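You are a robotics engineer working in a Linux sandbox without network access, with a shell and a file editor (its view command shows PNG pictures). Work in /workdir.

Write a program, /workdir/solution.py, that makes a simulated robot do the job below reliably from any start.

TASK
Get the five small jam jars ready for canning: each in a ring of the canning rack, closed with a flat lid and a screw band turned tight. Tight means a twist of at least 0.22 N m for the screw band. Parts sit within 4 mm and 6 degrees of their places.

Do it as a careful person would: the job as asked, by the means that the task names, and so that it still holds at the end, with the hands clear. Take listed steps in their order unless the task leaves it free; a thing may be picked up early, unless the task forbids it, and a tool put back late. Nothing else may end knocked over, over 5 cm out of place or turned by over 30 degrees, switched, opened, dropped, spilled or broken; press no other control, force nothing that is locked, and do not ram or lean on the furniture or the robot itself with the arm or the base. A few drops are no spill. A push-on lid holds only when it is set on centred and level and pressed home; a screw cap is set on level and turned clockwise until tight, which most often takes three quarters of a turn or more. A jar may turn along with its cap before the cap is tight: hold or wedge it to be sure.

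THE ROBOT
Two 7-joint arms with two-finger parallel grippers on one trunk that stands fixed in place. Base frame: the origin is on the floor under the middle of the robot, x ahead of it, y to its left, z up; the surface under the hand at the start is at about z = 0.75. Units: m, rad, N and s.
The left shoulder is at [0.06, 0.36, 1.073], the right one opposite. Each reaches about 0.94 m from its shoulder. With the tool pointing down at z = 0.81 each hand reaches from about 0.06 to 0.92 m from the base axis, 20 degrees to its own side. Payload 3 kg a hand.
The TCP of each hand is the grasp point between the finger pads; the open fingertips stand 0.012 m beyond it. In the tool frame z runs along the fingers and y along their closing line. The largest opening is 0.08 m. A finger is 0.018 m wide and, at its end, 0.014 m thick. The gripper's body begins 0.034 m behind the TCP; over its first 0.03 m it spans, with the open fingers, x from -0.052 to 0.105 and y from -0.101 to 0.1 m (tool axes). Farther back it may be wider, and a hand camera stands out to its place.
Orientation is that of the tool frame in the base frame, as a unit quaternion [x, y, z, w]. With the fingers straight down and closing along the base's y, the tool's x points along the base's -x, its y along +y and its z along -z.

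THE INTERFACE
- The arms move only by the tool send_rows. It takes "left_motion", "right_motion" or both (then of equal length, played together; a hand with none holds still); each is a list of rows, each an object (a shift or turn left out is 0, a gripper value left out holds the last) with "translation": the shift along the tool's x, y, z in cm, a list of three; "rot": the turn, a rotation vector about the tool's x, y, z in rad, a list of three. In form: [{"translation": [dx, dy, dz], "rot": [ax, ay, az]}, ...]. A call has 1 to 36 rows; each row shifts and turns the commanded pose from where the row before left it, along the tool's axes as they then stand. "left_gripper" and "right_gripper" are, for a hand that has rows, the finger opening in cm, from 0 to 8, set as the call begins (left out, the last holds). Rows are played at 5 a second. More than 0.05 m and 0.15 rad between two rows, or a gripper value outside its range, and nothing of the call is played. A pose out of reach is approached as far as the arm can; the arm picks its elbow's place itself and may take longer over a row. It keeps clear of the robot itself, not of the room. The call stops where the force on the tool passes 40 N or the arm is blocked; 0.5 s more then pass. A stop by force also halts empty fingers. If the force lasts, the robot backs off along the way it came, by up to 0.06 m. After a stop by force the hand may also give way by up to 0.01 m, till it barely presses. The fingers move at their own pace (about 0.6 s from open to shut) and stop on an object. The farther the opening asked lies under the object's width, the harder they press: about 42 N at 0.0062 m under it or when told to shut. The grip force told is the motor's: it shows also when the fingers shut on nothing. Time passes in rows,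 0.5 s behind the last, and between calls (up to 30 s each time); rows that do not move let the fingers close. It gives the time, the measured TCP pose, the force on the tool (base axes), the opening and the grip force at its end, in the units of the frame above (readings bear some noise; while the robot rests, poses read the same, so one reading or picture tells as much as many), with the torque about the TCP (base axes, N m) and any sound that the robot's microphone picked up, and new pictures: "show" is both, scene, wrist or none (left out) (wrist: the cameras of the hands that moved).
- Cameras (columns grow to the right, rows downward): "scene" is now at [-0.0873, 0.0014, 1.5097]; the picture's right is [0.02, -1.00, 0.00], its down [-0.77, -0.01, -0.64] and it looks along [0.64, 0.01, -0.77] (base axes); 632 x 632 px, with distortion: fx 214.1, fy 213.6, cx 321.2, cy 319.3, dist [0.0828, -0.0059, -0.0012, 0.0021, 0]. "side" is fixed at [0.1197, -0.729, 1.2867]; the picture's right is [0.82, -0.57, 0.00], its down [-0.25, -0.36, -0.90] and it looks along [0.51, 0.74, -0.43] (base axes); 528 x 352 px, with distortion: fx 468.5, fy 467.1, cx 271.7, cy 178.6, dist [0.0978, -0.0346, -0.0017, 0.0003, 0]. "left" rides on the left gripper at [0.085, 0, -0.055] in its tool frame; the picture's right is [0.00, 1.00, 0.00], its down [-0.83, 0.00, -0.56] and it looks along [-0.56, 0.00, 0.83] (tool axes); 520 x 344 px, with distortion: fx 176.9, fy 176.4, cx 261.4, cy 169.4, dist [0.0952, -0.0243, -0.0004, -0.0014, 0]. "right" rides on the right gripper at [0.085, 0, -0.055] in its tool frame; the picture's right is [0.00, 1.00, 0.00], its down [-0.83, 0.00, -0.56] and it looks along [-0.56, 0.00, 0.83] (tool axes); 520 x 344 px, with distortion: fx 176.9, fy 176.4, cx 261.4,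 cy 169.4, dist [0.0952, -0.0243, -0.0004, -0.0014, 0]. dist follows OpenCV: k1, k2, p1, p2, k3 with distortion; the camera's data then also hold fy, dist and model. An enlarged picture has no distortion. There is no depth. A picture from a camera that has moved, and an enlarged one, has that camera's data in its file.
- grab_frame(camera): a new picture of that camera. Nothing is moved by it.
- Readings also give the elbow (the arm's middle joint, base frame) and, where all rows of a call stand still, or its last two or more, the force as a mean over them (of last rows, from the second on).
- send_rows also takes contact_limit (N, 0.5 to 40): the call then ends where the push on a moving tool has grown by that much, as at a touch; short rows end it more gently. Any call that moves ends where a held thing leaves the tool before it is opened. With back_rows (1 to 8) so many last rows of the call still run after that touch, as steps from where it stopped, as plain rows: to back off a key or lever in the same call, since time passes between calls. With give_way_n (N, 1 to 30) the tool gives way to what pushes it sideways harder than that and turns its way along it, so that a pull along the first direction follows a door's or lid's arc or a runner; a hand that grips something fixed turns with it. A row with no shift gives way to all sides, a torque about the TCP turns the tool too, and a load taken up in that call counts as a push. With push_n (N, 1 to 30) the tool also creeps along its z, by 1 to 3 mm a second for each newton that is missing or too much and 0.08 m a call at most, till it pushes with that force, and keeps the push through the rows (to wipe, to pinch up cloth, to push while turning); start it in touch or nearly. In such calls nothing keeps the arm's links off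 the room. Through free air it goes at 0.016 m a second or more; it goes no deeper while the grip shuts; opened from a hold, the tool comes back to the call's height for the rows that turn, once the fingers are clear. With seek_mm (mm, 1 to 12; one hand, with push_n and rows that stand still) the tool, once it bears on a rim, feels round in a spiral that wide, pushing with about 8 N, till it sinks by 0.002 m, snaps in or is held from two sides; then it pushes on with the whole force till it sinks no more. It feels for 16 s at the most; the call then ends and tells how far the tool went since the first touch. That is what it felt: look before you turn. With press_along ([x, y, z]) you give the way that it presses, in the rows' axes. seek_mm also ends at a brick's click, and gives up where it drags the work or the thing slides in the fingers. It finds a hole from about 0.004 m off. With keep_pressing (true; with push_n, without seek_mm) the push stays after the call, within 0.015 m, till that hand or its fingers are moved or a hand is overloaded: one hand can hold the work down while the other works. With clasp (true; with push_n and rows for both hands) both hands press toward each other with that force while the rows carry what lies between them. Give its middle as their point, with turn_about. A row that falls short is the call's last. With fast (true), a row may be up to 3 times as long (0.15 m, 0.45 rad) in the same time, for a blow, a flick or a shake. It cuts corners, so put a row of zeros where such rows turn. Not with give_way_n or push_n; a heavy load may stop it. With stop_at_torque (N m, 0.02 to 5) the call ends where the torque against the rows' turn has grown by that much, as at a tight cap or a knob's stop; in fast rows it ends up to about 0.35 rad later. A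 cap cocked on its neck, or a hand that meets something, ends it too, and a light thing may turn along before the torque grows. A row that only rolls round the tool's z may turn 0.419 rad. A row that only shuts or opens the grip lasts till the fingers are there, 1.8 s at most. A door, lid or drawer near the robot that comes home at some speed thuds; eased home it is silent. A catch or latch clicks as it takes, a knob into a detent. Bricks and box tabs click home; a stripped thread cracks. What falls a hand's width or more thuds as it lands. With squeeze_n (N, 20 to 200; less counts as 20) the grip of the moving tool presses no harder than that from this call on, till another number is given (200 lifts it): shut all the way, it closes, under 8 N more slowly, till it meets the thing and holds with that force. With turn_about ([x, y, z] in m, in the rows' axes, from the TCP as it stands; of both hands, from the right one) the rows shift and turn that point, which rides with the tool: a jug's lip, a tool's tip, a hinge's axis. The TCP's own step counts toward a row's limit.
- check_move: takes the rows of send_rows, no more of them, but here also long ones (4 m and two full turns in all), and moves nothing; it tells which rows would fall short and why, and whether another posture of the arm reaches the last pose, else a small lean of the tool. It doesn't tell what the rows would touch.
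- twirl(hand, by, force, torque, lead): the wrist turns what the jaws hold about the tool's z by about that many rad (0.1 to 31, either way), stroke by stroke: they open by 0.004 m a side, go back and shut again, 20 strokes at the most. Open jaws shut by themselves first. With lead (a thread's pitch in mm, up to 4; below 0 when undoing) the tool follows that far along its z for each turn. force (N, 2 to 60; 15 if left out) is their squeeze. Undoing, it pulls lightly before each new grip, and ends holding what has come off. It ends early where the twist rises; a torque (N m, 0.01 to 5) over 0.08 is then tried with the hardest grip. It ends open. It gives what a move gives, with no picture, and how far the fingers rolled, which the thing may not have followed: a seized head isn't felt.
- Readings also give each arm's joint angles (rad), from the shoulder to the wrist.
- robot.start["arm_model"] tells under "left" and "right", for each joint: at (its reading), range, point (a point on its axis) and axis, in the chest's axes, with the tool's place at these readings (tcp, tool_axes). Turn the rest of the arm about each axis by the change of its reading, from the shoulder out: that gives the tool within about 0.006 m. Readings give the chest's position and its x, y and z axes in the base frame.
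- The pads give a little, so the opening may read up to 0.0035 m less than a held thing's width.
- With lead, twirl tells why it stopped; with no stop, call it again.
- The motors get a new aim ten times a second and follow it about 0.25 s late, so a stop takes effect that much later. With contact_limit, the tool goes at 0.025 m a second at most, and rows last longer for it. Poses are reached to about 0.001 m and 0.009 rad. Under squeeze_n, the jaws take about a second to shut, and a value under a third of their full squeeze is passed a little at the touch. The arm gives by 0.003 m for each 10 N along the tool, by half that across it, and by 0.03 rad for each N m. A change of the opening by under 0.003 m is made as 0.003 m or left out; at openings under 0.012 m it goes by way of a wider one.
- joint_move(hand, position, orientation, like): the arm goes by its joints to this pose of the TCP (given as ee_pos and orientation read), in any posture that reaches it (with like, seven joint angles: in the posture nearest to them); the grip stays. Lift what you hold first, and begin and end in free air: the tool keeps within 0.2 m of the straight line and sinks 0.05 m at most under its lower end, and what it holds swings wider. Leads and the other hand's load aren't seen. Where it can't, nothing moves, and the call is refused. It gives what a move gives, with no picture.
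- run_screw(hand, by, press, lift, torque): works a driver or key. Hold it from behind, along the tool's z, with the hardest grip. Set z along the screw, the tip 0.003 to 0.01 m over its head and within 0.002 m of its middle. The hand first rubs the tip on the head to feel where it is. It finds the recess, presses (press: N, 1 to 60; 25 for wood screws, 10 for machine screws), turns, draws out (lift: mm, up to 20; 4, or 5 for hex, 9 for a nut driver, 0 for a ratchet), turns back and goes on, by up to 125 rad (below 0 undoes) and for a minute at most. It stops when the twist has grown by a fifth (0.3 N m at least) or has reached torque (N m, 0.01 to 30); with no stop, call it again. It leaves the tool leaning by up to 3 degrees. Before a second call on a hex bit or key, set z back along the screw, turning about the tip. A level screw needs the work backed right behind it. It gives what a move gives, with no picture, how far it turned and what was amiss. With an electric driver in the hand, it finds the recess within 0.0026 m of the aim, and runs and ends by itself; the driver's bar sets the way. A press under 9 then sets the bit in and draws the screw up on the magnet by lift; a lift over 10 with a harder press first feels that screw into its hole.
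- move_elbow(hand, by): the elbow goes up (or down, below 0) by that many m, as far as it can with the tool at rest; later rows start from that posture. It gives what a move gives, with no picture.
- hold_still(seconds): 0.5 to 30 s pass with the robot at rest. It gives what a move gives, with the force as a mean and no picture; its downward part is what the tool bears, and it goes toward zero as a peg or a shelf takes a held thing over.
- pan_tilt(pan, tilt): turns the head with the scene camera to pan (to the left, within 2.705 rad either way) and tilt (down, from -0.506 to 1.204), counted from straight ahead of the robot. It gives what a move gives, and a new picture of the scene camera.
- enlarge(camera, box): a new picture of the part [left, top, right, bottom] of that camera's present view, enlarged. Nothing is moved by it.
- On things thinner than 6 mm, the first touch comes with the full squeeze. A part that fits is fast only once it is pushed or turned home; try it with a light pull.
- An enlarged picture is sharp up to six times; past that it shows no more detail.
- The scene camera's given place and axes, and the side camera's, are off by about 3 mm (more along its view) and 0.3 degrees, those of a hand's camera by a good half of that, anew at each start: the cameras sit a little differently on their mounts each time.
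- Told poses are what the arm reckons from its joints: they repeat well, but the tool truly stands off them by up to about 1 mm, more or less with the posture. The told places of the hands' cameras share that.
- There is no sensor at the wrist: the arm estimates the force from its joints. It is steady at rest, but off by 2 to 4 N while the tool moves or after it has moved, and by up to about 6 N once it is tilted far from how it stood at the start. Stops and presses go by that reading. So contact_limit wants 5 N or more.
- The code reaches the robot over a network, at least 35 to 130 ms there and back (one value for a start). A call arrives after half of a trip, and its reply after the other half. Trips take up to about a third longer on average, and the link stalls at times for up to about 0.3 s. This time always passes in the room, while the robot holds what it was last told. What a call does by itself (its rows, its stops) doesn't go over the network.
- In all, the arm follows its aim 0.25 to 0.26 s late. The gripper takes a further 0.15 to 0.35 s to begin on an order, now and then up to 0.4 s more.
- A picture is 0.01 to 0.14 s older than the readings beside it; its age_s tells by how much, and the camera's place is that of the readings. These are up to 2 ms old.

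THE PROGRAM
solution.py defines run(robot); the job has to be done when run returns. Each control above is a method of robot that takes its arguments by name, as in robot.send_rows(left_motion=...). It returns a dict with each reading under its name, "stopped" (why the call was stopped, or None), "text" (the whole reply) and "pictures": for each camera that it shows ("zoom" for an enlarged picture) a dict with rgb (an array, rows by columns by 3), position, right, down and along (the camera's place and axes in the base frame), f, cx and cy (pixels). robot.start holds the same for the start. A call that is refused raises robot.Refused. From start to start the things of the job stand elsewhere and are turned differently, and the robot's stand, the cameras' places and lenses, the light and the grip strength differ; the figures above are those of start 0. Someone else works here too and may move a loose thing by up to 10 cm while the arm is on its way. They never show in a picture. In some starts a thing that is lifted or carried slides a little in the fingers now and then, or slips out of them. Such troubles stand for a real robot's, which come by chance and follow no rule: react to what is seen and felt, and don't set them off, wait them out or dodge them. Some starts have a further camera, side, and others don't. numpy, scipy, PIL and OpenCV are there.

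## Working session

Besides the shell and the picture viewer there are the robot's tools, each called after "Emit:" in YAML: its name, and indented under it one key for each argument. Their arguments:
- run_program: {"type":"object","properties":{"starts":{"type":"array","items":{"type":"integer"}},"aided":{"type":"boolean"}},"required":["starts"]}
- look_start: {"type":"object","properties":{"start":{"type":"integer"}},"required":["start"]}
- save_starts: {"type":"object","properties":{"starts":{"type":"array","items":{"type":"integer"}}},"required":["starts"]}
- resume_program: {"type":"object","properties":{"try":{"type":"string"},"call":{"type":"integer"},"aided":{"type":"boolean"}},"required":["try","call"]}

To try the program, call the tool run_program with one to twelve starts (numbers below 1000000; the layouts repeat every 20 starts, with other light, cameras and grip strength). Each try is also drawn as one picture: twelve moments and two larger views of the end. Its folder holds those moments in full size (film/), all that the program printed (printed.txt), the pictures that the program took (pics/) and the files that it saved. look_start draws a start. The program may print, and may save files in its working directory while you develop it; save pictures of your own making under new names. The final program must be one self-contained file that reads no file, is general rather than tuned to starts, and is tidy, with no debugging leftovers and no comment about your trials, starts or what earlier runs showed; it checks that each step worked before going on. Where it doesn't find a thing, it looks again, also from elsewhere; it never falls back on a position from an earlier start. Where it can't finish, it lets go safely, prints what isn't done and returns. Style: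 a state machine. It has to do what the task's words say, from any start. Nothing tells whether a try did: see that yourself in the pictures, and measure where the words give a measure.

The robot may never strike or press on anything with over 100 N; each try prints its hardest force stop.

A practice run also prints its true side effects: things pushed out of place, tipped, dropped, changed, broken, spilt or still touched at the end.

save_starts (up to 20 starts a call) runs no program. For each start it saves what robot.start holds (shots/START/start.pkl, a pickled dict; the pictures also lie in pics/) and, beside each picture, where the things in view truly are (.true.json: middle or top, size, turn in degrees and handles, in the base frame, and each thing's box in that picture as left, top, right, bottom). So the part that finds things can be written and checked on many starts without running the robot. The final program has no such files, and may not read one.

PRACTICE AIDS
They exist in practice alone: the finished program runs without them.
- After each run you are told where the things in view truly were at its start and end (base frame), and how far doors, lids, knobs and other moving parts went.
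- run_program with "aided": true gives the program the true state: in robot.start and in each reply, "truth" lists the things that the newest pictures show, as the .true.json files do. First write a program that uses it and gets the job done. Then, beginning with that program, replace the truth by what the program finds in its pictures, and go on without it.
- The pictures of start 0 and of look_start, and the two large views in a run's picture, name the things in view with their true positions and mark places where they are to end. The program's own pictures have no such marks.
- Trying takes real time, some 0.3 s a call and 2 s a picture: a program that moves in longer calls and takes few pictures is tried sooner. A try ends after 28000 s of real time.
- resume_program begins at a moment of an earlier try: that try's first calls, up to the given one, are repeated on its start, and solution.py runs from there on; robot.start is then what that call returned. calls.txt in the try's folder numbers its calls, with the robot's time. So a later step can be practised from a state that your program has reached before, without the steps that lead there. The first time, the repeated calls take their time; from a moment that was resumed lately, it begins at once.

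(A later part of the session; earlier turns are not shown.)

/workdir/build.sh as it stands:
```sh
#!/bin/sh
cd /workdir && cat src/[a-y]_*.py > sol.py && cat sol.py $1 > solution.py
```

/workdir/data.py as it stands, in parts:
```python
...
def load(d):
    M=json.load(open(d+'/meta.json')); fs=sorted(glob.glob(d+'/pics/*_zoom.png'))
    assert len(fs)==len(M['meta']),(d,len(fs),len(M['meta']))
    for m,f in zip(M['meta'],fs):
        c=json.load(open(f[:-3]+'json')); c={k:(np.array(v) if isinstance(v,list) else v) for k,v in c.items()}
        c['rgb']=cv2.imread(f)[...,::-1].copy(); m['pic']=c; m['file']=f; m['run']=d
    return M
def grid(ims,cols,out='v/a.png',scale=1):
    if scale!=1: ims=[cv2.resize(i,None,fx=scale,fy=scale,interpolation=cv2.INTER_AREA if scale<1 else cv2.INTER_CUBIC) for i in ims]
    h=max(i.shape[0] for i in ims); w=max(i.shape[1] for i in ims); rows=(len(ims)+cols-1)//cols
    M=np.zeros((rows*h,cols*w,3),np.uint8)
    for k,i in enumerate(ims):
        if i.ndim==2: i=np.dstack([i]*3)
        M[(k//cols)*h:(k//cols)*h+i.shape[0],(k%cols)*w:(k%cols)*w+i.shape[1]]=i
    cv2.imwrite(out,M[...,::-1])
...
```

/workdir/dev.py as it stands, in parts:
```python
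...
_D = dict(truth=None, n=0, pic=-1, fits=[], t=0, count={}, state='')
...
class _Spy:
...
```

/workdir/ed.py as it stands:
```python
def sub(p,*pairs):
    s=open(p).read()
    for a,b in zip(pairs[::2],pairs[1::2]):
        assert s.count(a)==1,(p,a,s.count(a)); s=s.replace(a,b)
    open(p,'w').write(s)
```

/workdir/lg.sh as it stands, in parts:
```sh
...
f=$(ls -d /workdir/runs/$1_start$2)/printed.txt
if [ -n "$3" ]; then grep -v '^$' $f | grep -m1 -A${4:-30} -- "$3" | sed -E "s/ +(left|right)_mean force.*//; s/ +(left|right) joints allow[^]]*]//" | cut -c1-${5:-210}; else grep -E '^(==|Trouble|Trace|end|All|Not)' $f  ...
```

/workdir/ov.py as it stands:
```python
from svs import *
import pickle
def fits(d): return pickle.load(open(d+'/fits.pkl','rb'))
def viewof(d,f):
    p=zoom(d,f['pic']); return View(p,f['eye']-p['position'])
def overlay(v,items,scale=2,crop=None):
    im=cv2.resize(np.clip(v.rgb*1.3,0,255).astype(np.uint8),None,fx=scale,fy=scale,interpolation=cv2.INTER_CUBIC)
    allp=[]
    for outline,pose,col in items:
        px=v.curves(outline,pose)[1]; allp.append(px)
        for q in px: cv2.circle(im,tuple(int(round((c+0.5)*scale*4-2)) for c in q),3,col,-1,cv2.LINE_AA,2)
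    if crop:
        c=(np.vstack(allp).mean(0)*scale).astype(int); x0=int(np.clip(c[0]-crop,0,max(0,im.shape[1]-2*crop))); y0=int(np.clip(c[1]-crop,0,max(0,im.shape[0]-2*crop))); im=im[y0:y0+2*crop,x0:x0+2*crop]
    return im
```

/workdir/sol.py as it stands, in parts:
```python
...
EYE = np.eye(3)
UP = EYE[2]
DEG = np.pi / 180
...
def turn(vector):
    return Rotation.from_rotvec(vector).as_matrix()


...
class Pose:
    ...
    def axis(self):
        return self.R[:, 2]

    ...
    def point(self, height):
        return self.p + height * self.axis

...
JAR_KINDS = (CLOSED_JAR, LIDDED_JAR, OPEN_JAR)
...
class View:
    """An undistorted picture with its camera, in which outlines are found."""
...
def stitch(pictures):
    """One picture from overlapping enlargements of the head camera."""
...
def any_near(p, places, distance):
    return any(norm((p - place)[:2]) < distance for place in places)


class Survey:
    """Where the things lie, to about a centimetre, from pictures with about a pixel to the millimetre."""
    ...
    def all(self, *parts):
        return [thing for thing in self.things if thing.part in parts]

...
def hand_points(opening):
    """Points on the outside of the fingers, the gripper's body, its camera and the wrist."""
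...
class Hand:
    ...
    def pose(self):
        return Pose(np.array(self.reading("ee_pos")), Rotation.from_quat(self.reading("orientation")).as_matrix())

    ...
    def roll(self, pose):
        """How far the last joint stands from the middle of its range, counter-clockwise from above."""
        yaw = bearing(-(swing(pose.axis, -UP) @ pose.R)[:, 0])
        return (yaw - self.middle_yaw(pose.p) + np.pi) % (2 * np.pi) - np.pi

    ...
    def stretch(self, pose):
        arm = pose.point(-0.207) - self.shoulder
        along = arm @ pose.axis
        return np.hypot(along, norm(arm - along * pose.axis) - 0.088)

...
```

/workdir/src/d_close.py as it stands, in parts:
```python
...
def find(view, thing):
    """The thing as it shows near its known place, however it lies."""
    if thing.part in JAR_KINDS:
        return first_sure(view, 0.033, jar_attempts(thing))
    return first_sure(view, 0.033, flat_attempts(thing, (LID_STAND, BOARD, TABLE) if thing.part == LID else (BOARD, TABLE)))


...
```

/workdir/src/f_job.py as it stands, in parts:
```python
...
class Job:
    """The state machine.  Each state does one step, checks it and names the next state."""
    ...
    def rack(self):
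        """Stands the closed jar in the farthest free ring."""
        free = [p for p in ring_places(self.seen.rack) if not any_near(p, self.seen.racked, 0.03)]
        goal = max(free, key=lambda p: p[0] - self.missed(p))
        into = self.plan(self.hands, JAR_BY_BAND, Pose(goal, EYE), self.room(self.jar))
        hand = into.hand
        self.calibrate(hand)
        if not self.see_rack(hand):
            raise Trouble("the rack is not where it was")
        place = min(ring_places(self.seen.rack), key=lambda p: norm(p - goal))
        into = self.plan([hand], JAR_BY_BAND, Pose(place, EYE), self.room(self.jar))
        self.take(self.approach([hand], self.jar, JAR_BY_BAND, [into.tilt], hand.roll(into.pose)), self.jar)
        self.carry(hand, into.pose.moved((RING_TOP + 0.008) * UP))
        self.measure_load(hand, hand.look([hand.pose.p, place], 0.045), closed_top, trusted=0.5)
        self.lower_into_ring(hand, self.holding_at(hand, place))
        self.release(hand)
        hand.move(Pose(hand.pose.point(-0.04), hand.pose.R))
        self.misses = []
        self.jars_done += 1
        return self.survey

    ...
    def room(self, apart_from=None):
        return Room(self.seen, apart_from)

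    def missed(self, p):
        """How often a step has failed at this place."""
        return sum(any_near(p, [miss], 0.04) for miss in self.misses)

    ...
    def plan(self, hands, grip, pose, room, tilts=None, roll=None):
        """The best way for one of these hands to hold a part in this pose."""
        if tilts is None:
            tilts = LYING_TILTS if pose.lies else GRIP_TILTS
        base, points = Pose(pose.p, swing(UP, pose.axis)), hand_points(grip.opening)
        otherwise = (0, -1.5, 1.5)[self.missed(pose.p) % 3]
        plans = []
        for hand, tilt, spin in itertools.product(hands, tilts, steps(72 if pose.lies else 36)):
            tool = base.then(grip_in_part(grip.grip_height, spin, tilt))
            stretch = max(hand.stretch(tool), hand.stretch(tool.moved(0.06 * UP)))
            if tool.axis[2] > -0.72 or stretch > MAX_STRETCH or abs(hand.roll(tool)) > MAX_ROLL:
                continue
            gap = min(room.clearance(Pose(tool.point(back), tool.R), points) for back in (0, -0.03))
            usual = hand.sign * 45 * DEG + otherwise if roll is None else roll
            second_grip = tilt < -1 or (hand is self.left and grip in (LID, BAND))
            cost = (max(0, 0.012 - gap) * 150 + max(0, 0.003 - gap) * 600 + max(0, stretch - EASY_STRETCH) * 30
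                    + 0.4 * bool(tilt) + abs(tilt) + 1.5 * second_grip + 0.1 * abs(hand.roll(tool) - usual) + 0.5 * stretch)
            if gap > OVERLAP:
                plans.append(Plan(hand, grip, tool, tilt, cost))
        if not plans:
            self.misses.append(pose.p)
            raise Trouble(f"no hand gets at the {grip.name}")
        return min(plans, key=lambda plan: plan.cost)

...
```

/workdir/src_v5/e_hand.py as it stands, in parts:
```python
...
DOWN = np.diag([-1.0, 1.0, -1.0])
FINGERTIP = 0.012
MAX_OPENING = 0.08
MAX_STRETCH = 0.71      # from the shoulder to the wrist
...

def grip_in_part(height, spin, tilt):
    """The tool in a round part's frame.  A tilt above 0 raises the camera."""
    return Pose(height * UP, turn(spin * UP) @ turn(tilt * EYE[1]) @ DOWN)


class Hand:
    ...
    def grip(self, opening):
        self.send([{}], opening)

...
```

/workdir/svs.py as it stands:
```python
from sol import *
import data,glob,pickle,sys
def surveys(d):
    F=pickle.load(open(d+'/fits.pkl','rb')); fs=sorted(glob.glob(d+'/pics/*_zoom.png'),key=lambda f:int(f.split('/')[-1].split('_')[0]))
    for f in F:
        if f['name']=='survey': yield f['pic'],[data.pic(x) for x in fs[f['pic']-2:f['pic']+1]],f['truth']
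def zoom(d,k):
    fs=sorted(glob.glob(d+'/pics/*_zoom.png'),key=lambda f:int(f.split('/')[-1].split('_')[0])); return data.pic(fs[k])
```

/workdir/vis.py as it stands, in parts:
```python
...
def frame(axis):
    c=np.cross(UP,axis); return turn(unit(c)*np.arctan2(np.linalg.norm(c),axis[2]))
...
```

View /workdir/v/a.png

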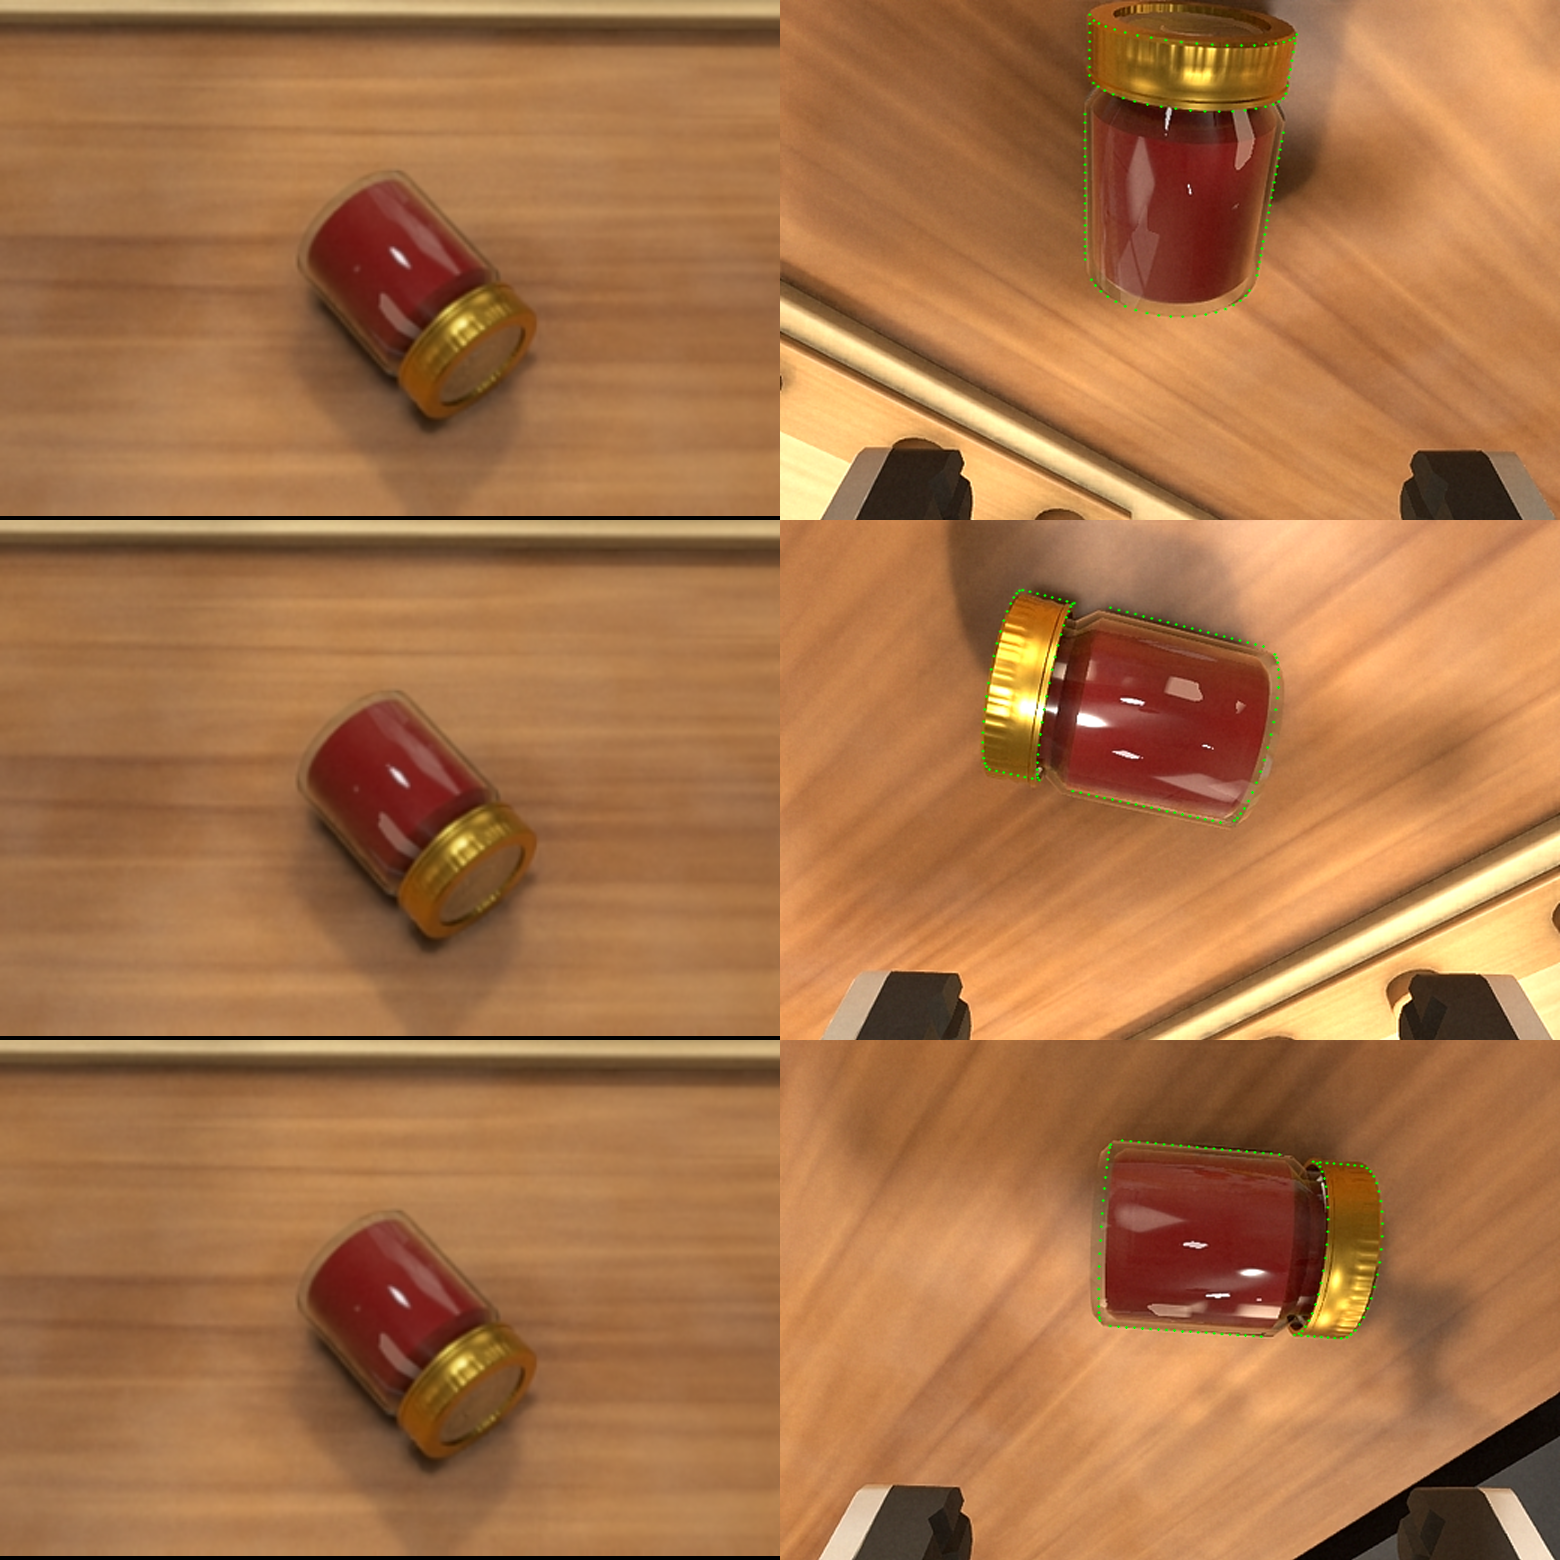

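```bash
cd /workdir && cat > fake.py <<'E'
from ov import *
class FakeRobot:
    def __init__(s): s.start=pickle.load(open(sorted(glob.glob('/workdir/shots/*/start.pkl'))[0],'rb'))
E
python3 - <<'E'
from fake import *
job=Job(FakeRobot()); L,R=job.left,job.right
for p,q in (([0.3593,0.2936,0.9818],[0.32,0.86,-0.293,0.268]),([0.3512,0.3148,0.9858],[0.272,0.902,-0.249,0.227]),([0.3441,0.3283,0.987],[0.258,0.911,-0.238,0.216])):
    P=Pose(np.array(p),Rotation.from_quat(q).as_matrix()); print('stretch at joint 4 end',L.stretch(P))
print('home',L.stretch(L.home))
d='runs/024_start181'
for k in (84,88,92):
    s=Survey(View(stitch([zoom(d,k+i) for i in range(3)]))); job.seen=s
    th=[t for t in s.things if t.part in JAR_KINDS][0]; room=job.room(th)
    r=find(View(zoom(d,k+3)),th)
    pl=job.plan(job.hands,r.part,r.pose,room); h=pl.hand
    print(h.side,np.degrees(pl.tilt),'roll',round(np.degrees(h.roll(pl.pose))),'stretch',[round(h.stretch(Pose(pl.pose.point(b),pl.pose.R)),3) for b in (0,-0.05,-0.1)],pl.pose.p.round(4),pl.pose.axis.round(2),round(pl.cost,2),'lowest',(hand_points(0.074)@pl.pose.R.T+pl.pose.p)[:,2].min().round(4))
    job.misses.append(r.middle)
E
sed -n 549,606p runs/024_start181/calls.txt | tr '\n' ';'
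```

```text
stretch at joint 4 end 0.17085495212286372
stretch at joint 4 end 0.16945030454088733
stretch at joint 4 end 0.16844803776590775
home 0.2859310406233277
right 66.0 roll -50 stretch [np.float64(0.275), np.float64(0.238), np.float64(0.206)] [ 0.3528 -0.0907  0.7788] [ 0.43  0.12 -0.9 ] 1.7 lowest 0.7556
right 66.0 roll -50 stretch [np.float64(0.279), np.float64(0.241), np.float64(0.209)] [ 0.3555 -0.0878  0.7759] [ 0.42  0.13 -0.9 ] 1.7 lowest 0.7532
left 66.0 roll 135 stretch [np.float64(0.506), np.float64(0.512), np.float64(0.523)] [ 0.3552 -0.094   0.778 ] [ 0.25  0.37 -0.89] 1.81 lowest 0.7543
549 980.5 s enlarge;550 980.6 s enlarge;551 987.1 s joint_move;552 988.8 s send_rows;553 988.9 s enlarge;554 1011.5 s send_rows;555 1013.6 s joint_move;556 1015.1 s send_rows;557 1018.1 s send_rows;558 1021.1 s send_rows;559 1022.2 s send_rows;560 1023.2 s send_rows;561 1024.4 s send_rows;562 1026.6 s send_rows;563 1031.2 s joint_move;564 1031.3 s enlarge;565 1031.5 s enlarge;566 1031.6 s enlarge;567 1038.2 s joint_move;568 1039.5 s send_rows;569 1039.6 s enlarge;570 1064.2 s send_rows;571 1067.7 s joint_move;572 1069.5 s send_rows;573 1070.7 s send_rows;574 1073.7 s send_rows;575 1074.7 s send_rows;576 1075.9 s send_rows;577 1077.1 s send_rows;578 1079.2 s send_rows;579 1082.8 s joint_move;580 1082.9 s enlarge;581 1083.0 s enlarge;582 1083.2 s enlarge;583 1090.1 s joint_move;584 1091.3 s send_rows;585 1091.4 s enlarge;586 1101.2 s send_rows;587 1104.4 s joint_move;588 1108.6 s joint_move;589 1110.0 s send_rows;590 1111.3 s send_rows;591 1114.3 s send_rows;592 1115.3 s send_rows;593 1116.1 s send_rows;594 1116.9 s send_rows;595 1118.8 s send_rows;596 1120.0 s send_rows;597 1123.3 s send_rows;598 1127.5 s send_rows;599 1130.0 s send_rows;600 1131.2 s send_rows;601 1132.4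 s send_rows;602 1136.6 s send_rows;603 1137.9 s joint_move;604 1138.1 s enlarge;605 1138.2 s enlarge;606 1138.3 s enlarge;
```

```bash
cd /workdir && grep -h -E '^  plan (open|closed|jar)' runs/0{14,15,16,17,18,19,20,21,22}*/printed.txt | grep -oE '(open jar|closed jar|jar with a lid) (left|right) tilt-?[0-9]+' | sed -E 's/ (left|right)//' | sort | uniq -c; grep -l 'tilt-110\|tilt-90' runs/*/printed.txt; for f in $(grep -l -E 'plan closed jar .* tilt(66|70)' runs/*/printed.txt); do echo $f; grep -A9 -E 'plan closed jar .* tilt(66|70)' $f | grep -E 'plan|contact_limit|Trouble' | cut -c1-150 | head -6; done; grep -h -A7 -E 'plan open jar .* tilt(66|70)' runs/0{18,19,20}*/printed.txt | grep contact_limit | cut -c1-130
```

```text
     17 closed jar tilt-0
      1 closed jar tilt-110
     28 closed jar tilt-16
     53 closed jar tilt-24
     64 closed jar tilt-8
   5095 closed jar tilt0
     39 closed jar tilt32
      3 closed jar tilt60
      2 closed jar tilt70
      3 closed jar tilt8
      1 jar with a lid tilt-8
      2 jar with a lid tilt0
      1 jar with a lid tilt8
     17 open jar tilt-0
      2 open jar tilt-16
      2 open jar tilt-24
      5 open jar tilt-8
      4 open jar tilt-90
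    467 open jar tilt0
      1 open jar tilt24
      2 open jar tilt32
     16 open jar tilt60
      9 open jar tilt65
     15 open jar tilt66
      6 open jar tilt70
runs/018_start102/printed.txt
runs/018_start116/printed.txt
runs/019_start122/printed.txt
runs/020_start142/printed.txt
runs/020_start151/printed.txt
runs/018_start116/printed.txt
  plan closed jar left tilt70 roll-41 cost1.98 stretch0.425
    #3721 t7014 l n11 contact_limit=7.0 p[382.2,-2.2,777.2] F[-0.3, 0.6, 1.6] w73.9 q0.3,-2.0 
runs/019_start136/printed.txt
  plan closed jar left tilt70 roll-76 cost2.06 stretch0.449
    #366 t755 l n11 contact_limit=7.0 p[482.4,84.9,778.4] F[-0.9, 2.1, -2.4] w73.7 q0.3,-2.6 
    #371 t772 l n10 contact_limit=6.0 p[409.4,-0.2,799.4] F[-0.5, -0.1, -2.6] w55.5 q0.1,0.2 stopped in row 10 (left hand): TOUCH, as far along as the
    #479 t976 l n11 contact_limit=7.0 p[765.8,564.8,777.7] F[-1.1, 3.5, -1.2] w73.8 q0.5,-2.1 
    #349 t805 r n11 contact_limit=7.0 p[407.8,-51.7,777.5] F[0.4, 1.6, 0.8] w74.1 q0.2,-2.3 
    #477 t1090 l n11 contact_limit=7.0 p[747.1,571.3,778.9] F[0.5, 2.2, 1.5] w73.8 q0.5,-2.2 
    #12 t59 l n11 contact_limit=7.0 p[465.2,146.1,775.] F[1.8, -1.3, 0.9] w74.0 q0.2,-2.9 stopped in row 11 (left hand): TOUCH, as
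    #12 t36 l n11 contact_limit=7.0 p[433.1,353.2,779.2] F[-1.3, 1.2, -1.5] w74.0 q2.1,-1.3 
    #12 t34 l n11 contact_limit=7.0 p[449.5,387.8,774.6] F[1.3, 0.7, 2.9] w73.9 q-2.9,-0.2 
    #35 t105 l n11 contact_limit=7.0 p[448.1,386.3,774.4] F[0.7, 3.1, 5.0] w73.6 q-0.3,-2.3 
    #561 t1102 l n11 contact_limit=7.0 p[754.8,576.7,776.6] F[-1.3, -1.6, -0.4] w73.8 q0.5,-2.0 
    #473 t968 l n11 contact_limit=7.0 p[710.1,605.8,777.5] F[0.2, -0.8, 0.6] w73.9 q0.5,-2.1 
    #14 t37 l n11 contact_limit=7.0 p[437.2,302.2,777.1] F[-0.6, -0.4, -2.0] w74.0 q0.7,2.0 
    #404 t751 r n11 contact_limit=7.0 p[409.3,-51.2,778.2] F[-1.5, 0.2, -2.1] w74.2 q0.3,-2.2 
    #516 t957 l n11 contact_limit=7.0 p[746.9,571.9,778.3] F[1.0, -1.5, -0.3] w74.0 q0.2,-2.3 
    #14 t38 l n11 contact_limit=7.0 p[436.5,144.1,773.7] F[-0.1, -0.8, 2.1] w74.0 q2.3,1.4 
    #29 t56 l n11 contact_limit=7.0 p[443.2,197.7,775.5] F[-1.1, -1.1, -0.3] w74.2 q0.5,2.1 
    #14 t38 r n11 contact_limit=7.0 p[427.,-61.3,777.2] F[-1.5, 0.1, 0.4] w74.0 q2.3,1.6 
    #506 t889 r n11 contact_limit=7.0 p[417.5,-49.3,778.3] F[2.1, -1.0, 1.1] w73.9 q0.1,-2.7 
```

```bash
cd /workdir && cat faults.py | head -60; ls runs/021* runs/022*; diff <(tail -25 runs/022*/solution.py) <(tail -25 dev.py)
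```

```text
# ---- development only: drops made on purpose
FAULTS = {('put_lid', 1): 0.5, ('put_band', 1): 0.55, ('fetch_jar', 2): 0.5, ('tighten', 2): 1.0, ('put_lid', 4): 1.0, ('put_band', 4): 1.0, ('rack', 4): 0.85}
MAX_TROUBLES = 16
_N = {}
def _drop(hand):
    print('  DROP', hand.load.grip.name, _mm(hand.pose.p)); _send(hand, [{}], 0.08); _send(hand, [{}, {}], 0.0)
_carry, _send, _check = Job.carry, Hand.send, Job.check_hold
def _carry2(self, hand, goal):
    st = _D['state']
    if st != 'tighten':
        _N[st] = _N.get(st, 0) + 1; _D['drop'] = FAULTS.get((st, _N[st]))
    return _carry(self, hand, goal)
def _send2(self, rows, opening=None, **k):
    f = _D.pop('drop', None)
    if f is None: return _send(self, rows, opening, **k)
    _send(self, rows[:max(1, int(len(rows) * f))]); _drop(self); return 'dropped on purpose'
def _check2(self, hand):
    key = ('tighten', _D['count'].get('tighten'))
    if _D['state'] == 'tighten' and FAULTS.pop(key, None): _drop(hand)
    return _check(self, hand)
Job.carry, Hand.send, Job.check_hold = _carry2, _send2, _check2
runs/021_start145:
calls.txt
film
film.png
pics
printed.txt
solution.py

runs/022_start145:
calls.txt
film
film.png
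pics
printed.txt
solution.py
1c1,19
< import numpy as np
---
>     _sv(self, *a, **k)
>     print(f"  survey pic{_D['pic']} rack{_mm(self.rack.p[:2])} q{self.rack.quality:.2f} racked{len(self.racked)}", *_things(self))
>     _D['fits'].append(dict(pic=_D['pic'], name='survey', truth=_D['truth']))
> Survey.__init__ = _survey
> _plan = Job.plan
> def _plan2(self, hands, part, *a, **k):
>     p = _plan(self, hands, part, *a, **k); print(f"  plan {part.name} {p.hand.side} tilt{p.tilt/DEG:.0f} roll{p.hand.roll(p.pose)/DEG:.0f} cost{p.cost:.2f} stretch{p.hand.stretch(p.pose):.3f}"); return p
> Job.plan = _plan2
> _ih = Job.measure_load
> def _ih2(self, hand, *a, **k):
>     b = hand.load.in_hand; _ih(self, hand, *a, **k); c = hand.load.in_hand
>     print(f"  inhand {hand.load.grip.name} p{_mm(c.p)} was{_mm(b.p)} tilt{(c.axis - b.axis) / DEG}")
> Job.measure_load = _ih2
> _cal = Job.calibrate
> def _cal2(self, hand):
>     new = hand.camera_error is None; _cal(self, hand)
>     if new: print('  calib', hand.side, _mm(hand.camera_error))
> Job.calibrate = _cal2
> MAX_TROUBLES = 8; MAX_TIME = 1750
3,7c21,25
<     g=robot.grab_frame(camera='right')
<     for t in g.get('truth') or []:
<         if abs(t['centre'][0]-0.415)<0.03 and abs(t['centre'][1]+0.138)<0.03: print('   ',t['name'],t['centre'],t['tilt'],t['yaw'])
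<     print(robot.start['text'][:1500])
<     robot.enlarge(camera='right',box=[130,100,390,272])
---
>     t0 = _time.time()
>     try: Job(_Spy(robot)).run()
>     except Exception: print(_tb.format_exc())
>     _pk.dump(_D['fits'], open('fits.pkl', 'wb'))
>     print('end', _D['n'], _D['t'], round(_time.time() - t0)); print('\n' * 4000)
```

```bash
cd /workdir && cat > res.py <<'E'
def run(robot):
    spy=_Spy(robot); spy.start=dict(robot.start)
    spy.start['pictures']={s:robot.grab_frame(camera=s)['pictures'][s] for s in ('left','right')}
    job=Job(spy); job.jars_done=RES_DONE; state=job.survey
    try:
        while state is not None and state.__name__ not in RES_STOP: state=state()
    except Exception: print(_tb.format_exc())
    _pk.dump(_D['fits'], open('fits.pkl', 'wb')); print('\n'*4000)
E
echo "RES_DONE=4; RES_STOP=('screw',)" > res_cfg.py; ./build.sh "dev.py res.py res_cfg.py"
```

```text
(no output)
```

Emit:
resume_program:
  try: "024_start181"
  call: 547
  aided: true

```text
start 181: the program ran to its end; ended at 1148 s after 95 calls; force stops 0; side effects: none; picture: runs/027_start181/film.png
truly, at the start (base frame, m): canning rack middle [0.705, 0.086, 0.774], turned -90.0 degrees; small jam jar middle [0.766, 0.266, 0.799], turned -115.0 degrees; flat lid middle [0.548, -0.005, 0.781], turned -90.0 degrees; small jam jar middle [0.572, 0.435, 0.799], turned -175.0 degrees; flat lid middle [0.547, -0.08, 0.781], turned -90.0 degrees; small jam jar middle [0.698, 0.468, 0.799], turned -93.0 degrees; flat lid middle [0.547, -0.155, 0.781], turned -90.0 degrees; small jam jar middle [0.661, 0.25, 0.799], turned 23.0 degrees; flat lid middle [0.546, -0.23, 0.781], turned -90.0 degrees; small jam jar middle [0.449, 0.304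, 0.778], turned 87.0 degrees; flat lid middle [0.546, -0.305, 0.781], turned -90.0 degrees; screw band middle [0.779, -0.104, 0.769], turned -90.0 degrees; screw band middle [0.806, -0.305, 0.769], turned -3.0 degrees; screw band middle [0.609, -0.406, 0.757], turned -52.0 degrees; screw band middle [0.695, -0.142, 0.769], turned -84.0 degrees; screw band middle [0.71, -0.409, 0.757], turned -61.0 degrees
truly, at the end (base frame, m): canning rack middle [0.705, 0.086, 0.774], turned -90.0 degrees; small jam jar middle [0.718, 0.012, 0.81], turned -58.0 degrees; flat lid middle [0.779, 0.086, 0.84], turned 26.0 degrees; small jam jar middle [0.646, 0.129, 0.803], turned -95.0 degrees; flat lid middle [0.728, 0.155, 0.84], turned 55.0 degrees; small jam jar middle [0.408, -0.054, 0.787], turned 30.0 degrees; flat lid middle [0.703, 0.005, 0.843], turned 30.0 degrees; small jam jar middle [0.728, 0.155, 0.803], turned 117.0 degrees; flat lid middle [0.647, 0.13, 0.84], turned 74.0 degrees; small jam jar middle [0.779, 0.086, 0.803], turned -30.0 degrees; flat lid middle [0.407, -0.054, 0.824], turned 128.0 degrees; screw band middle [0.704, 0.006, 0.84], turned 150.0 degrees; screw band middle [0.408, -0.054, 0.82], turned -38.0 degrees; screw band middle [0.779, 0.086, 0.836], turned 176.0 degrees; screw band middle [0.728, 0.155, 0.836], turned -168.0 degrees; screw band middle [0.646, 0.129, 0.836], turned -160.0 degrees
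```

```bash
cd /workdir; grep -v '^$' runs/027*/printed.txt | grep -v -E 'fit pic.*q0\.[012]' | cut -c1-230 | tail -40
```

```text
    #70 t1113 r n1 gripper=6.6 p[410.6,-48.9,826.3] F[1.5, 0.3, 0.9] w66.4 q-0.0,-1.9 
== tighten #70 t1113
    #71 t1114 r n1 gripper=6.6 p[410.2,-48.9,861.4] F[0.3, 0.6, -0.3] w66.4 q-0.0,-1.9 
    #72 t1115 r n2  p[410.3,-48.4,861.5] F[0.8, 2.1, -0.5] w66.4 q-0.1,-1.5 
    #73 t1116 r n1 gripper=6.6 p[410.3,-49.1,862.5] F[1.6, 2.6, -0.7] w66.4 q-0.1,-1.5 
  fit pic23 band_top q0.65 p[407.9,-54.1,812.6] tilt0.1 err [0.9,-0.1,0.1] tt0
    #75 t1121 l n22 gripper=8.0 p[421.7,84.4,880.9] F[3.1, 1.9, -1.2] w79.6 q-0.5,-2.9 
    #76 t1122 r n1 gripper=6.8 p[407.8,-53.7,849.5] F[0.6, 3.4, 2.8] w66.4 q-0.1,-1.5 
    #77 t1124 r n6 contact_limit=7.0 p[408.3,-54.1,825.3] F[0.0, -0.3, 1.8] w66.4 q-0.1,-1.5 
    #78 t1125 r n1 gripper=0.0 p[408.2,-54.,825.5] F[-0.5, 0.5, 1.3] w54.0 q-0.1,-1.5 
    #79 t1127 r n5  p[408.4,-54.9,916.8] F[0.7, 1.8, -4.3] w54.0 q-0.1,-1.5 
    #80 t1128 l n4  p[411.7,-9.2,872.2] F[3.5, 3.6, 0.4] w79.6 q-0.3,-2.9 
    #81 t1131 l n11 contact_limit=10.0 p[407.7,-54.4,867.7] F[4.5, 4.0, -0.6] w79.6 q-0.3,-2.8 
    #82 still Tl-0.39 Tr0.06 Fr[0.3, 1.9, -3.9] w54.0 g39.2
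    #83 t1134 l n1 gripper=0.0 p[407.8,-54.4,867.8] F[4.2, 2.5, -0.6] w54.7 q-0.3,-2.8 
    #84 t1135 r n1  p[408.,-54.2,916.7] F[0.4, -0.8, -3.6] w54.0 q-0.1,-1.4 
    #85 still Tl-0.84 Tr0.74 Fr[0.6, -1.1, -3.3] w54.0 g38.9
    #86 t1138 l n1 gripper=8.0 p[407.5,-54.1,868.1] F[3.0, 1.4, -0.8] w79.7 q-0.3,-2.8 
    #87 still Tl-0.24 Tr0.23 Fr[0.1, 0.8, -1.1] w54.0 g38.9
    #88 t1140 l n1 gripper=8.0 p[407.5,-54.1,868.] F[2.9, 1.3, -0.8] w79.7 q-0.3,-2.8 
    #89 t1141 l n5  p[420.8,85.,880.] F[3.5, 1.1, -0.9] w79.7 q-0.5,-2.9 
    #90 t1143 r n6  p[407.7,-53.8,845.2] F[2.1, 0.0, -2.6] w54.0 q-0.0,-1.4 
    #91 t1146 r n10 contact_limit=6.0 p[408.,-54.4,825.5] F[-0.2, 1.2, -2.1] w54.0 q-0.1,-1.5 stopped in row 9 (right hand): TOUCH, as far along as the tool got stopped in row 9 (right hand)=the force on the tool changed by as muc
    #92 t1147 r n1 gripper=6.8 p[408.1,-54.3,825.6] F[-0.9, 1.6, 0.7] w68.0 q-0.1,-1.5 
    #93 t1148 r n3  p[408.2,-54.4,875.6] F[-0.6, 1.2, -2.8] w68.0 q-0.1,-1.4 
== rack #93 t1148
Traceback (most recent call last):
  File "solution.py", line 1678, in run
    while state is not None and state.__name__ not in RES_STOP: state=state()
                                                                      ~~~~~^^
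  File "solution.py", line 1621, in g
    try: return f(self)
                ~^^^^^^
  File "solution.py", line 1203, in rack
    into = self.plan(self.hands, JAR_BY_BAND, Pose(goal, EYE), self.room(self.jar))
  File "solution.py", line 1654, in _plan2
    p = _plan(self, hands, part, *a, **k); print(f"  plan {part.name} {p.hand.side} tilt{p.tilt/DEG:.0f} roll{p.hand.roll(p.pose)/DEG:.0f} cost{p.cost:.2f} stretch{p.hand.stretch(p.pose):.3f}"); return p
  File "solution.py", line 1312, in plan
    raise Trouble(f"no hand gets at the {grip.name}")
<run_path>.Trouble: no hand gets at the closed jar
```

```bash
cd /workdir && grep -v '^$' runs/027*/printed.txt | grep -v -E 'fit pic.*q0\.[012]' | cut -c1-200 | head -64; python3 - <<'E'
from ov import *
d='runs/027_start181'
import os
fs=sorted(glob.glob(d+'/pics/*_zoom.png'),key=lambda f:int(f.split('/')[-1].split('_')[0])); print(len(fs))
n=len(fs)-24
st=stitch([data.pic(f) for f in fs[n:n+3]])
data.grid([np.clip(st['rgb'],0,255).astype(np.uint8)[50:550,400:1200]]+[data.pic(f)['rgb'] for f in fs[n+3:n+6]],2)
E
```

```text
== survey #0 t0
  survey pic2 rack[707.5,85.3] q0.30 racked3 O:(44,3 q0)
== inspect #4 t983
    #5 t990 joint_move left p[678.8,98.4,987.6] q-0.1 
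    #6 t992 l n1 gripper=8.0 p[678.9,96.5,987.4] F[1.9, -0.9, -0.6] w79.7 q-0.1,-0.0 
  fit pic3 rack_plate q0.54 p[707.4,85.3,760.9] tilt0.0 err [2.4,-0.7,-1.1] tt0
    #8 t994 l n3 gripper=8.0 p[752.7,96.6,1030.1] F[-1.5, -0.5, -0.5] w79.7 q-0.1,-0.0 
  fit pic4 closed_top q0.55 p[779.8,86.3,767.7] tilt0.7 err [1.5,0.1,1.7] tt0
    #10 t996 l n3 gripper=8.0 p[701.4,165.2,1030.8] F[0.2, -1.8, 0.1] w79.7 q-0.1,-0.0 
  fit pic5 closed_top q0.53 p[728.1,156.2,767.9] tilt1.4 err [1.6,0.4,1.9] tt0
    #12 t997 l n3 gripper=8.0 p[618.8,140.2,1030.4] F[2.5, 0.0, 0.0] w79.7 q-0.1,-0.0 
  fit pic6 closed_top q0.52 p[647.,129.,766.9] tilt0.7 err [1.8,0.1,0.9] tt0
    #14 t999 l n3 gripper=8.0 p[620.4,56.4,1030.5] F[1.4, -0.7, 0.2] w79.7 q0.0,0.0 
    #16 t1001 l n3 gripper=8.0 p[702.8,28.4,1030.6] F[-0.6, 0.3, -1.0] w79.7 q0.0,-0.0 
  fit pic8 lidded_top q0.40 p[725.8,23.9,798.7] tilt25.1 err [-6.4,5.1,22.2] tt27
  fit pic8 jar_mouth q0.31 p[719.8,21.1,789.] tilt12.6 err [-5.3,12.8,15.1] tt27
  fit pic8 jar_mouth q0.30 p[739.5,19.5,773.] tilt22.2 err [7.7,10.1,-2.8] tt27
  fit pic8 closed_top q0.46 p[736.,18.3,777.5] tilt27.8 err [2.,-0.6,-0.5] tt27
Trouble: a jar does not stand in its ring
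== fetch_jar #17 t1001
  plan open jar left tilt0 roll46 cost0.21 stretch0.421
    #18 t1009 l n8 gripper=7.4 p[439.6,31.2,892.] F[1.2, -0.9, -1.0] w73.6 q0.1,0.1 
  fit pic9 jar_side q0.30 p[423.8,15.1,773.1] tilt87.4 err [11.7,7.5,-2.2] tt90
  fit pic9 closed_side q0.46 p[415.2,6.1,776.8] tilt90.9 err [2.4,-0.8,-0.9] tt90
  plan closed jar left tilt70 roll-52 cost2.00 stretch0.426
    #20 t1015 l n4  p[439.5,31.1,940.4] F[-0.1, -1.0, -1.1] w73.6 q0.1,0.0 
    #21 t1018 joint_move left p[450.7,41.5,940.2] q0.4 
    #22 t1020 l n4 gripper=7.4 p[469.5,71.3,866.1] F[1.2, 0.0, 0.6] w73.6 q0.4,-2.3 
    #23 t1021 l n3 gripper=7.4 p[460.,57.,822.5] F[2.1, 1.1, 0.5] w73.6 q0.4,-2.3 
    #24 t1024 l n12 contact_limit=7.0 p[451.,41.7,777.1] F[1.6, 1.6, 1.5] w73.6 q0.4,-2.3 
    #25 t1025 l n1  p[451.,41.6,777.1] F[1.0, 2.6, 4.7] w73.6 q0.4,-2.3 
    #26 t1026 l n1  p[451.4,41.4,777.1] F[0.7, 3.1, 8.4] w73.6 q0.4,-2.3 
    #27 t1027 l n1  p[451.1,41.6,777.] F[1.3, 2.3, 11.7] w73.6 q0.4,-2.3 
    #28 t1028 l n1 gripper=0.0 p[450.8,41.4,776.6] F[0.1, 2.6, 8.2] w54.9 q0.4,-2.3 
    #29 t1030 l n3  p[449.6,40.8,798.] F[1.7, 0.2, -3.4] w54.9 q0.4,-2.3 
    #30 t1036 l n26  p[409.,-49.7,850.2] F[1.1, -0.4, -2.6] w54.7 q-0.2,0.8 
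    #31 t1040 l n19  p[410.3,-49.1,820.2] F[2.5, 0.4, -1.8] w54.7 q0.2,0.2 
    #32 t1042 l n10 contact_limit=6.0 p[410.,-49.2,801.7] F[2.1, 2.8, -0.5] w54.5 q0.2,0.2 stopped in row 9 (left hand): TOUCH, as far along as the tool got stopped in row 9 (left hand)=the force on t
    #33 t1044 l n1 gripper=7.4 p[410.,-49.2,801.7] F[2.3, 2.3, -0.1] w73.6 q0.2,0.2 
    #34 t1045 l n3  p[410.,-2.7,818.5] F[2.6, 0.3, -0.8] w73.6 q0.2,0.2 
== survey #34 t1045
    #35 t1050 l n23  p[318.5,579.8,1000.3] F[1.3, -2.3, -1.2] w73.6 q-0.4,-0.5 
    #36 t1052 joint_move left p[320.3,580.4,1000.5] q-0.1 
  survey pic12 rack[707.8,85.4] q0.31 racked3 C:(41,-5 q32)
== inspect #39 t1052
    #40 t1057 joint_move left p[679.2,97.,987.7] q-0.1 
    #41 t1058 l n1 gripper=8.0 p[679.1,98.7,987.5] F[0.8, -0.3, -0.6] w79.6 q-0.1,-0.0 
  fit pic13 rack_plate q0.52 p[707.6,85.3,761.] tilt0.0 err [2.6,-0.7,-1.] tt0
    #43 t1060 l n3 gripper=8.0 p[752.9,95.6,1029.8] F[-0.5, 0.1, -0.1] w79.6 q-0.1,-0.0 
  fit pic14 closed_top q0.57 p[780.,86.,768.] tilt0.6 err [1.8,-0.,1.9] tt0
    #45 t1061 l n3 gripper=8.0 p[701.4,165.1,1030.2] F[2.2, -1.2, -1.3] w79.6 q-0.1,-0.0 
  fit pic15 closed_top q0.53 p[727.8,156.1,767.7] tilt1.4 err [1.5,0.7,1.7] tt0
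    #47 t1063 l n3 gripper=8.0 p[619.1,140.1,1030.5] F[0.8, -0.6, -0.4] w79.6 q-0.1,-0.0 
  fit pic16 closed_top q0.50 p[647.5,128.4,767.1] tilt0.7 err [2.,0.2,1.1] tt0
    #49 t1065 l n3 gripper=8.0 p[620.4,57.7,1029.7] F[0.4, 0.0, -1.5] w79.6 q-0.0,0.0 
  fit pic17 closed_top q0.31 p[637.9,59.1,767.5] tilt9.3 err [-18.2,-75.,0.6] tt0
    #51 t1068 l n3 gripper=8.0 p[702.8,27.9,1031.] F[0.1, 0.2, -0.4] w79.6 q-0.0,-0.0 
  fit pic18 lidded_top q0.40 p[725.8,24.5,799.2] tilt25.4 err [-6.4,5.4,22.7] tt27
  fit pic18 jar_mouth q0.30 p[718.,19.8,790.9] tilt12.2 err [-6.5,12.2,17.] tt27
  fit pic18 closed_top q0.36 p[735.4,18.3,777.1] tilt27.1 err [2.2,-0.5,-0.6] tt27
  fit pic18 jar_mouth q0.33 p[731.8,-16.4,755.3] tilt20.6 err [2.1,-22.6,-20.1] tt27
  fit pic18 closed_top q0.43 p[736.,17.4,776.2] tilt27.2 err [2.4,-0.8,-1.6] tt27
== fetch_jar #52 t1068
    #53 t1085 joint_move left p[319.7,580.3,1000.5] q-0.1 
24
```

View /workdir/v/a.png

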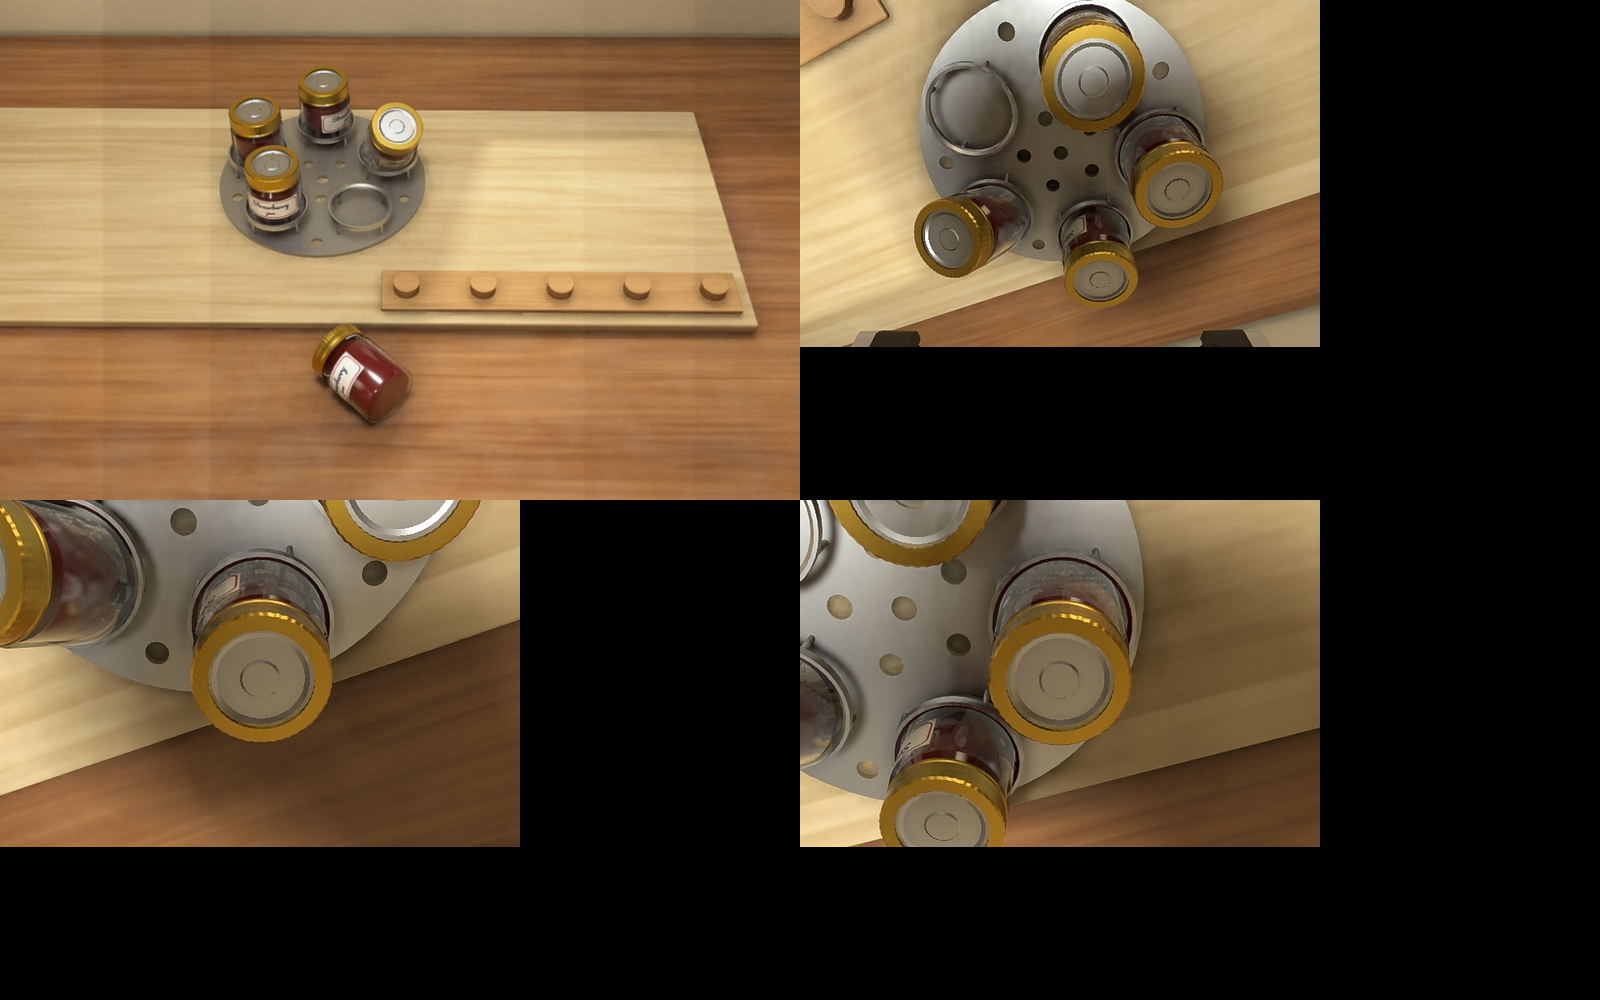

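```bash
cd /workdir && python3 - <<'E'
from ed import sub
sub('src/e_hand.py',
'''def grip_in_part(height, spin, tilt):
    """The tool in a round part's frame.  A tilt above 0 raises the camera."""
    return Pose(height * UP, turn(spin * UP) @ turn(tilt * EYE[1]) @ DOWN)
''','''def grip_in_part(grip, spin, tilt):
    """The tool in a round part's frame, with its palm clear of the part's rim.  A tilt above 0 raises the camera."""
    to_end = grip.height - grip.grip_height
    height = to_end if abs(tilt) > 100 * DEG else grip.grip_height
    tool = Pose(height * UP, turn(spin * UP) @ turn(tilt * EYE[1]) @ DOWN)
    rim = grip.radius * abs(np.sin(tilt)) + to_end * abs(np.cos(tilt))
    return Pose(tool.point(min(0.0, PALM - rim)), tool.R)
''',
'''FINGERTIP = 0.012
''','''FINGERTIP = 0.012       # ahead of the TCP
PALM = 0.033            # behind it
''')
sub('src/f_job.py',
'grip_in_part(grip.grip_height, spin, tilt)','grip_in_part(grip, spin, tilt)',
'''        goal = max(free, key=lambda p: p[0] - self.missed(p))
''','''        in_the_way = [jar.middle for jar in self.seen.all(*JAR_KINDS)]
        goal = max(free, key=lambda p: p[0] - self.missed(p) - 2 * any_near(p, in_the_way, 0.06))
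''')
E
cat > res.py <<'E'
def run(robot):
    spy=_Spy(robot); spy.start=dict(robot.start)
    spy.start['pictures']={s:robot.grab_frame(camera=s)['pictures'][s] for s in ('left','right')}
    job=Job(spy); job.jars_done=RES_DONE
    try: job.run()
    except Exception: print(_tb.format_exc())
    _pk.dump(_D['fits'], open('fits.pkl', 'wb')); print('\n'*4000)
E
echo "RES_DONE=4; MAX_TROUBLES=5; MAX_TIME=1700" > res_cfg.py; ./build.sh "dev.py res.py res_cfg.py"
```

```text
(no output)
```

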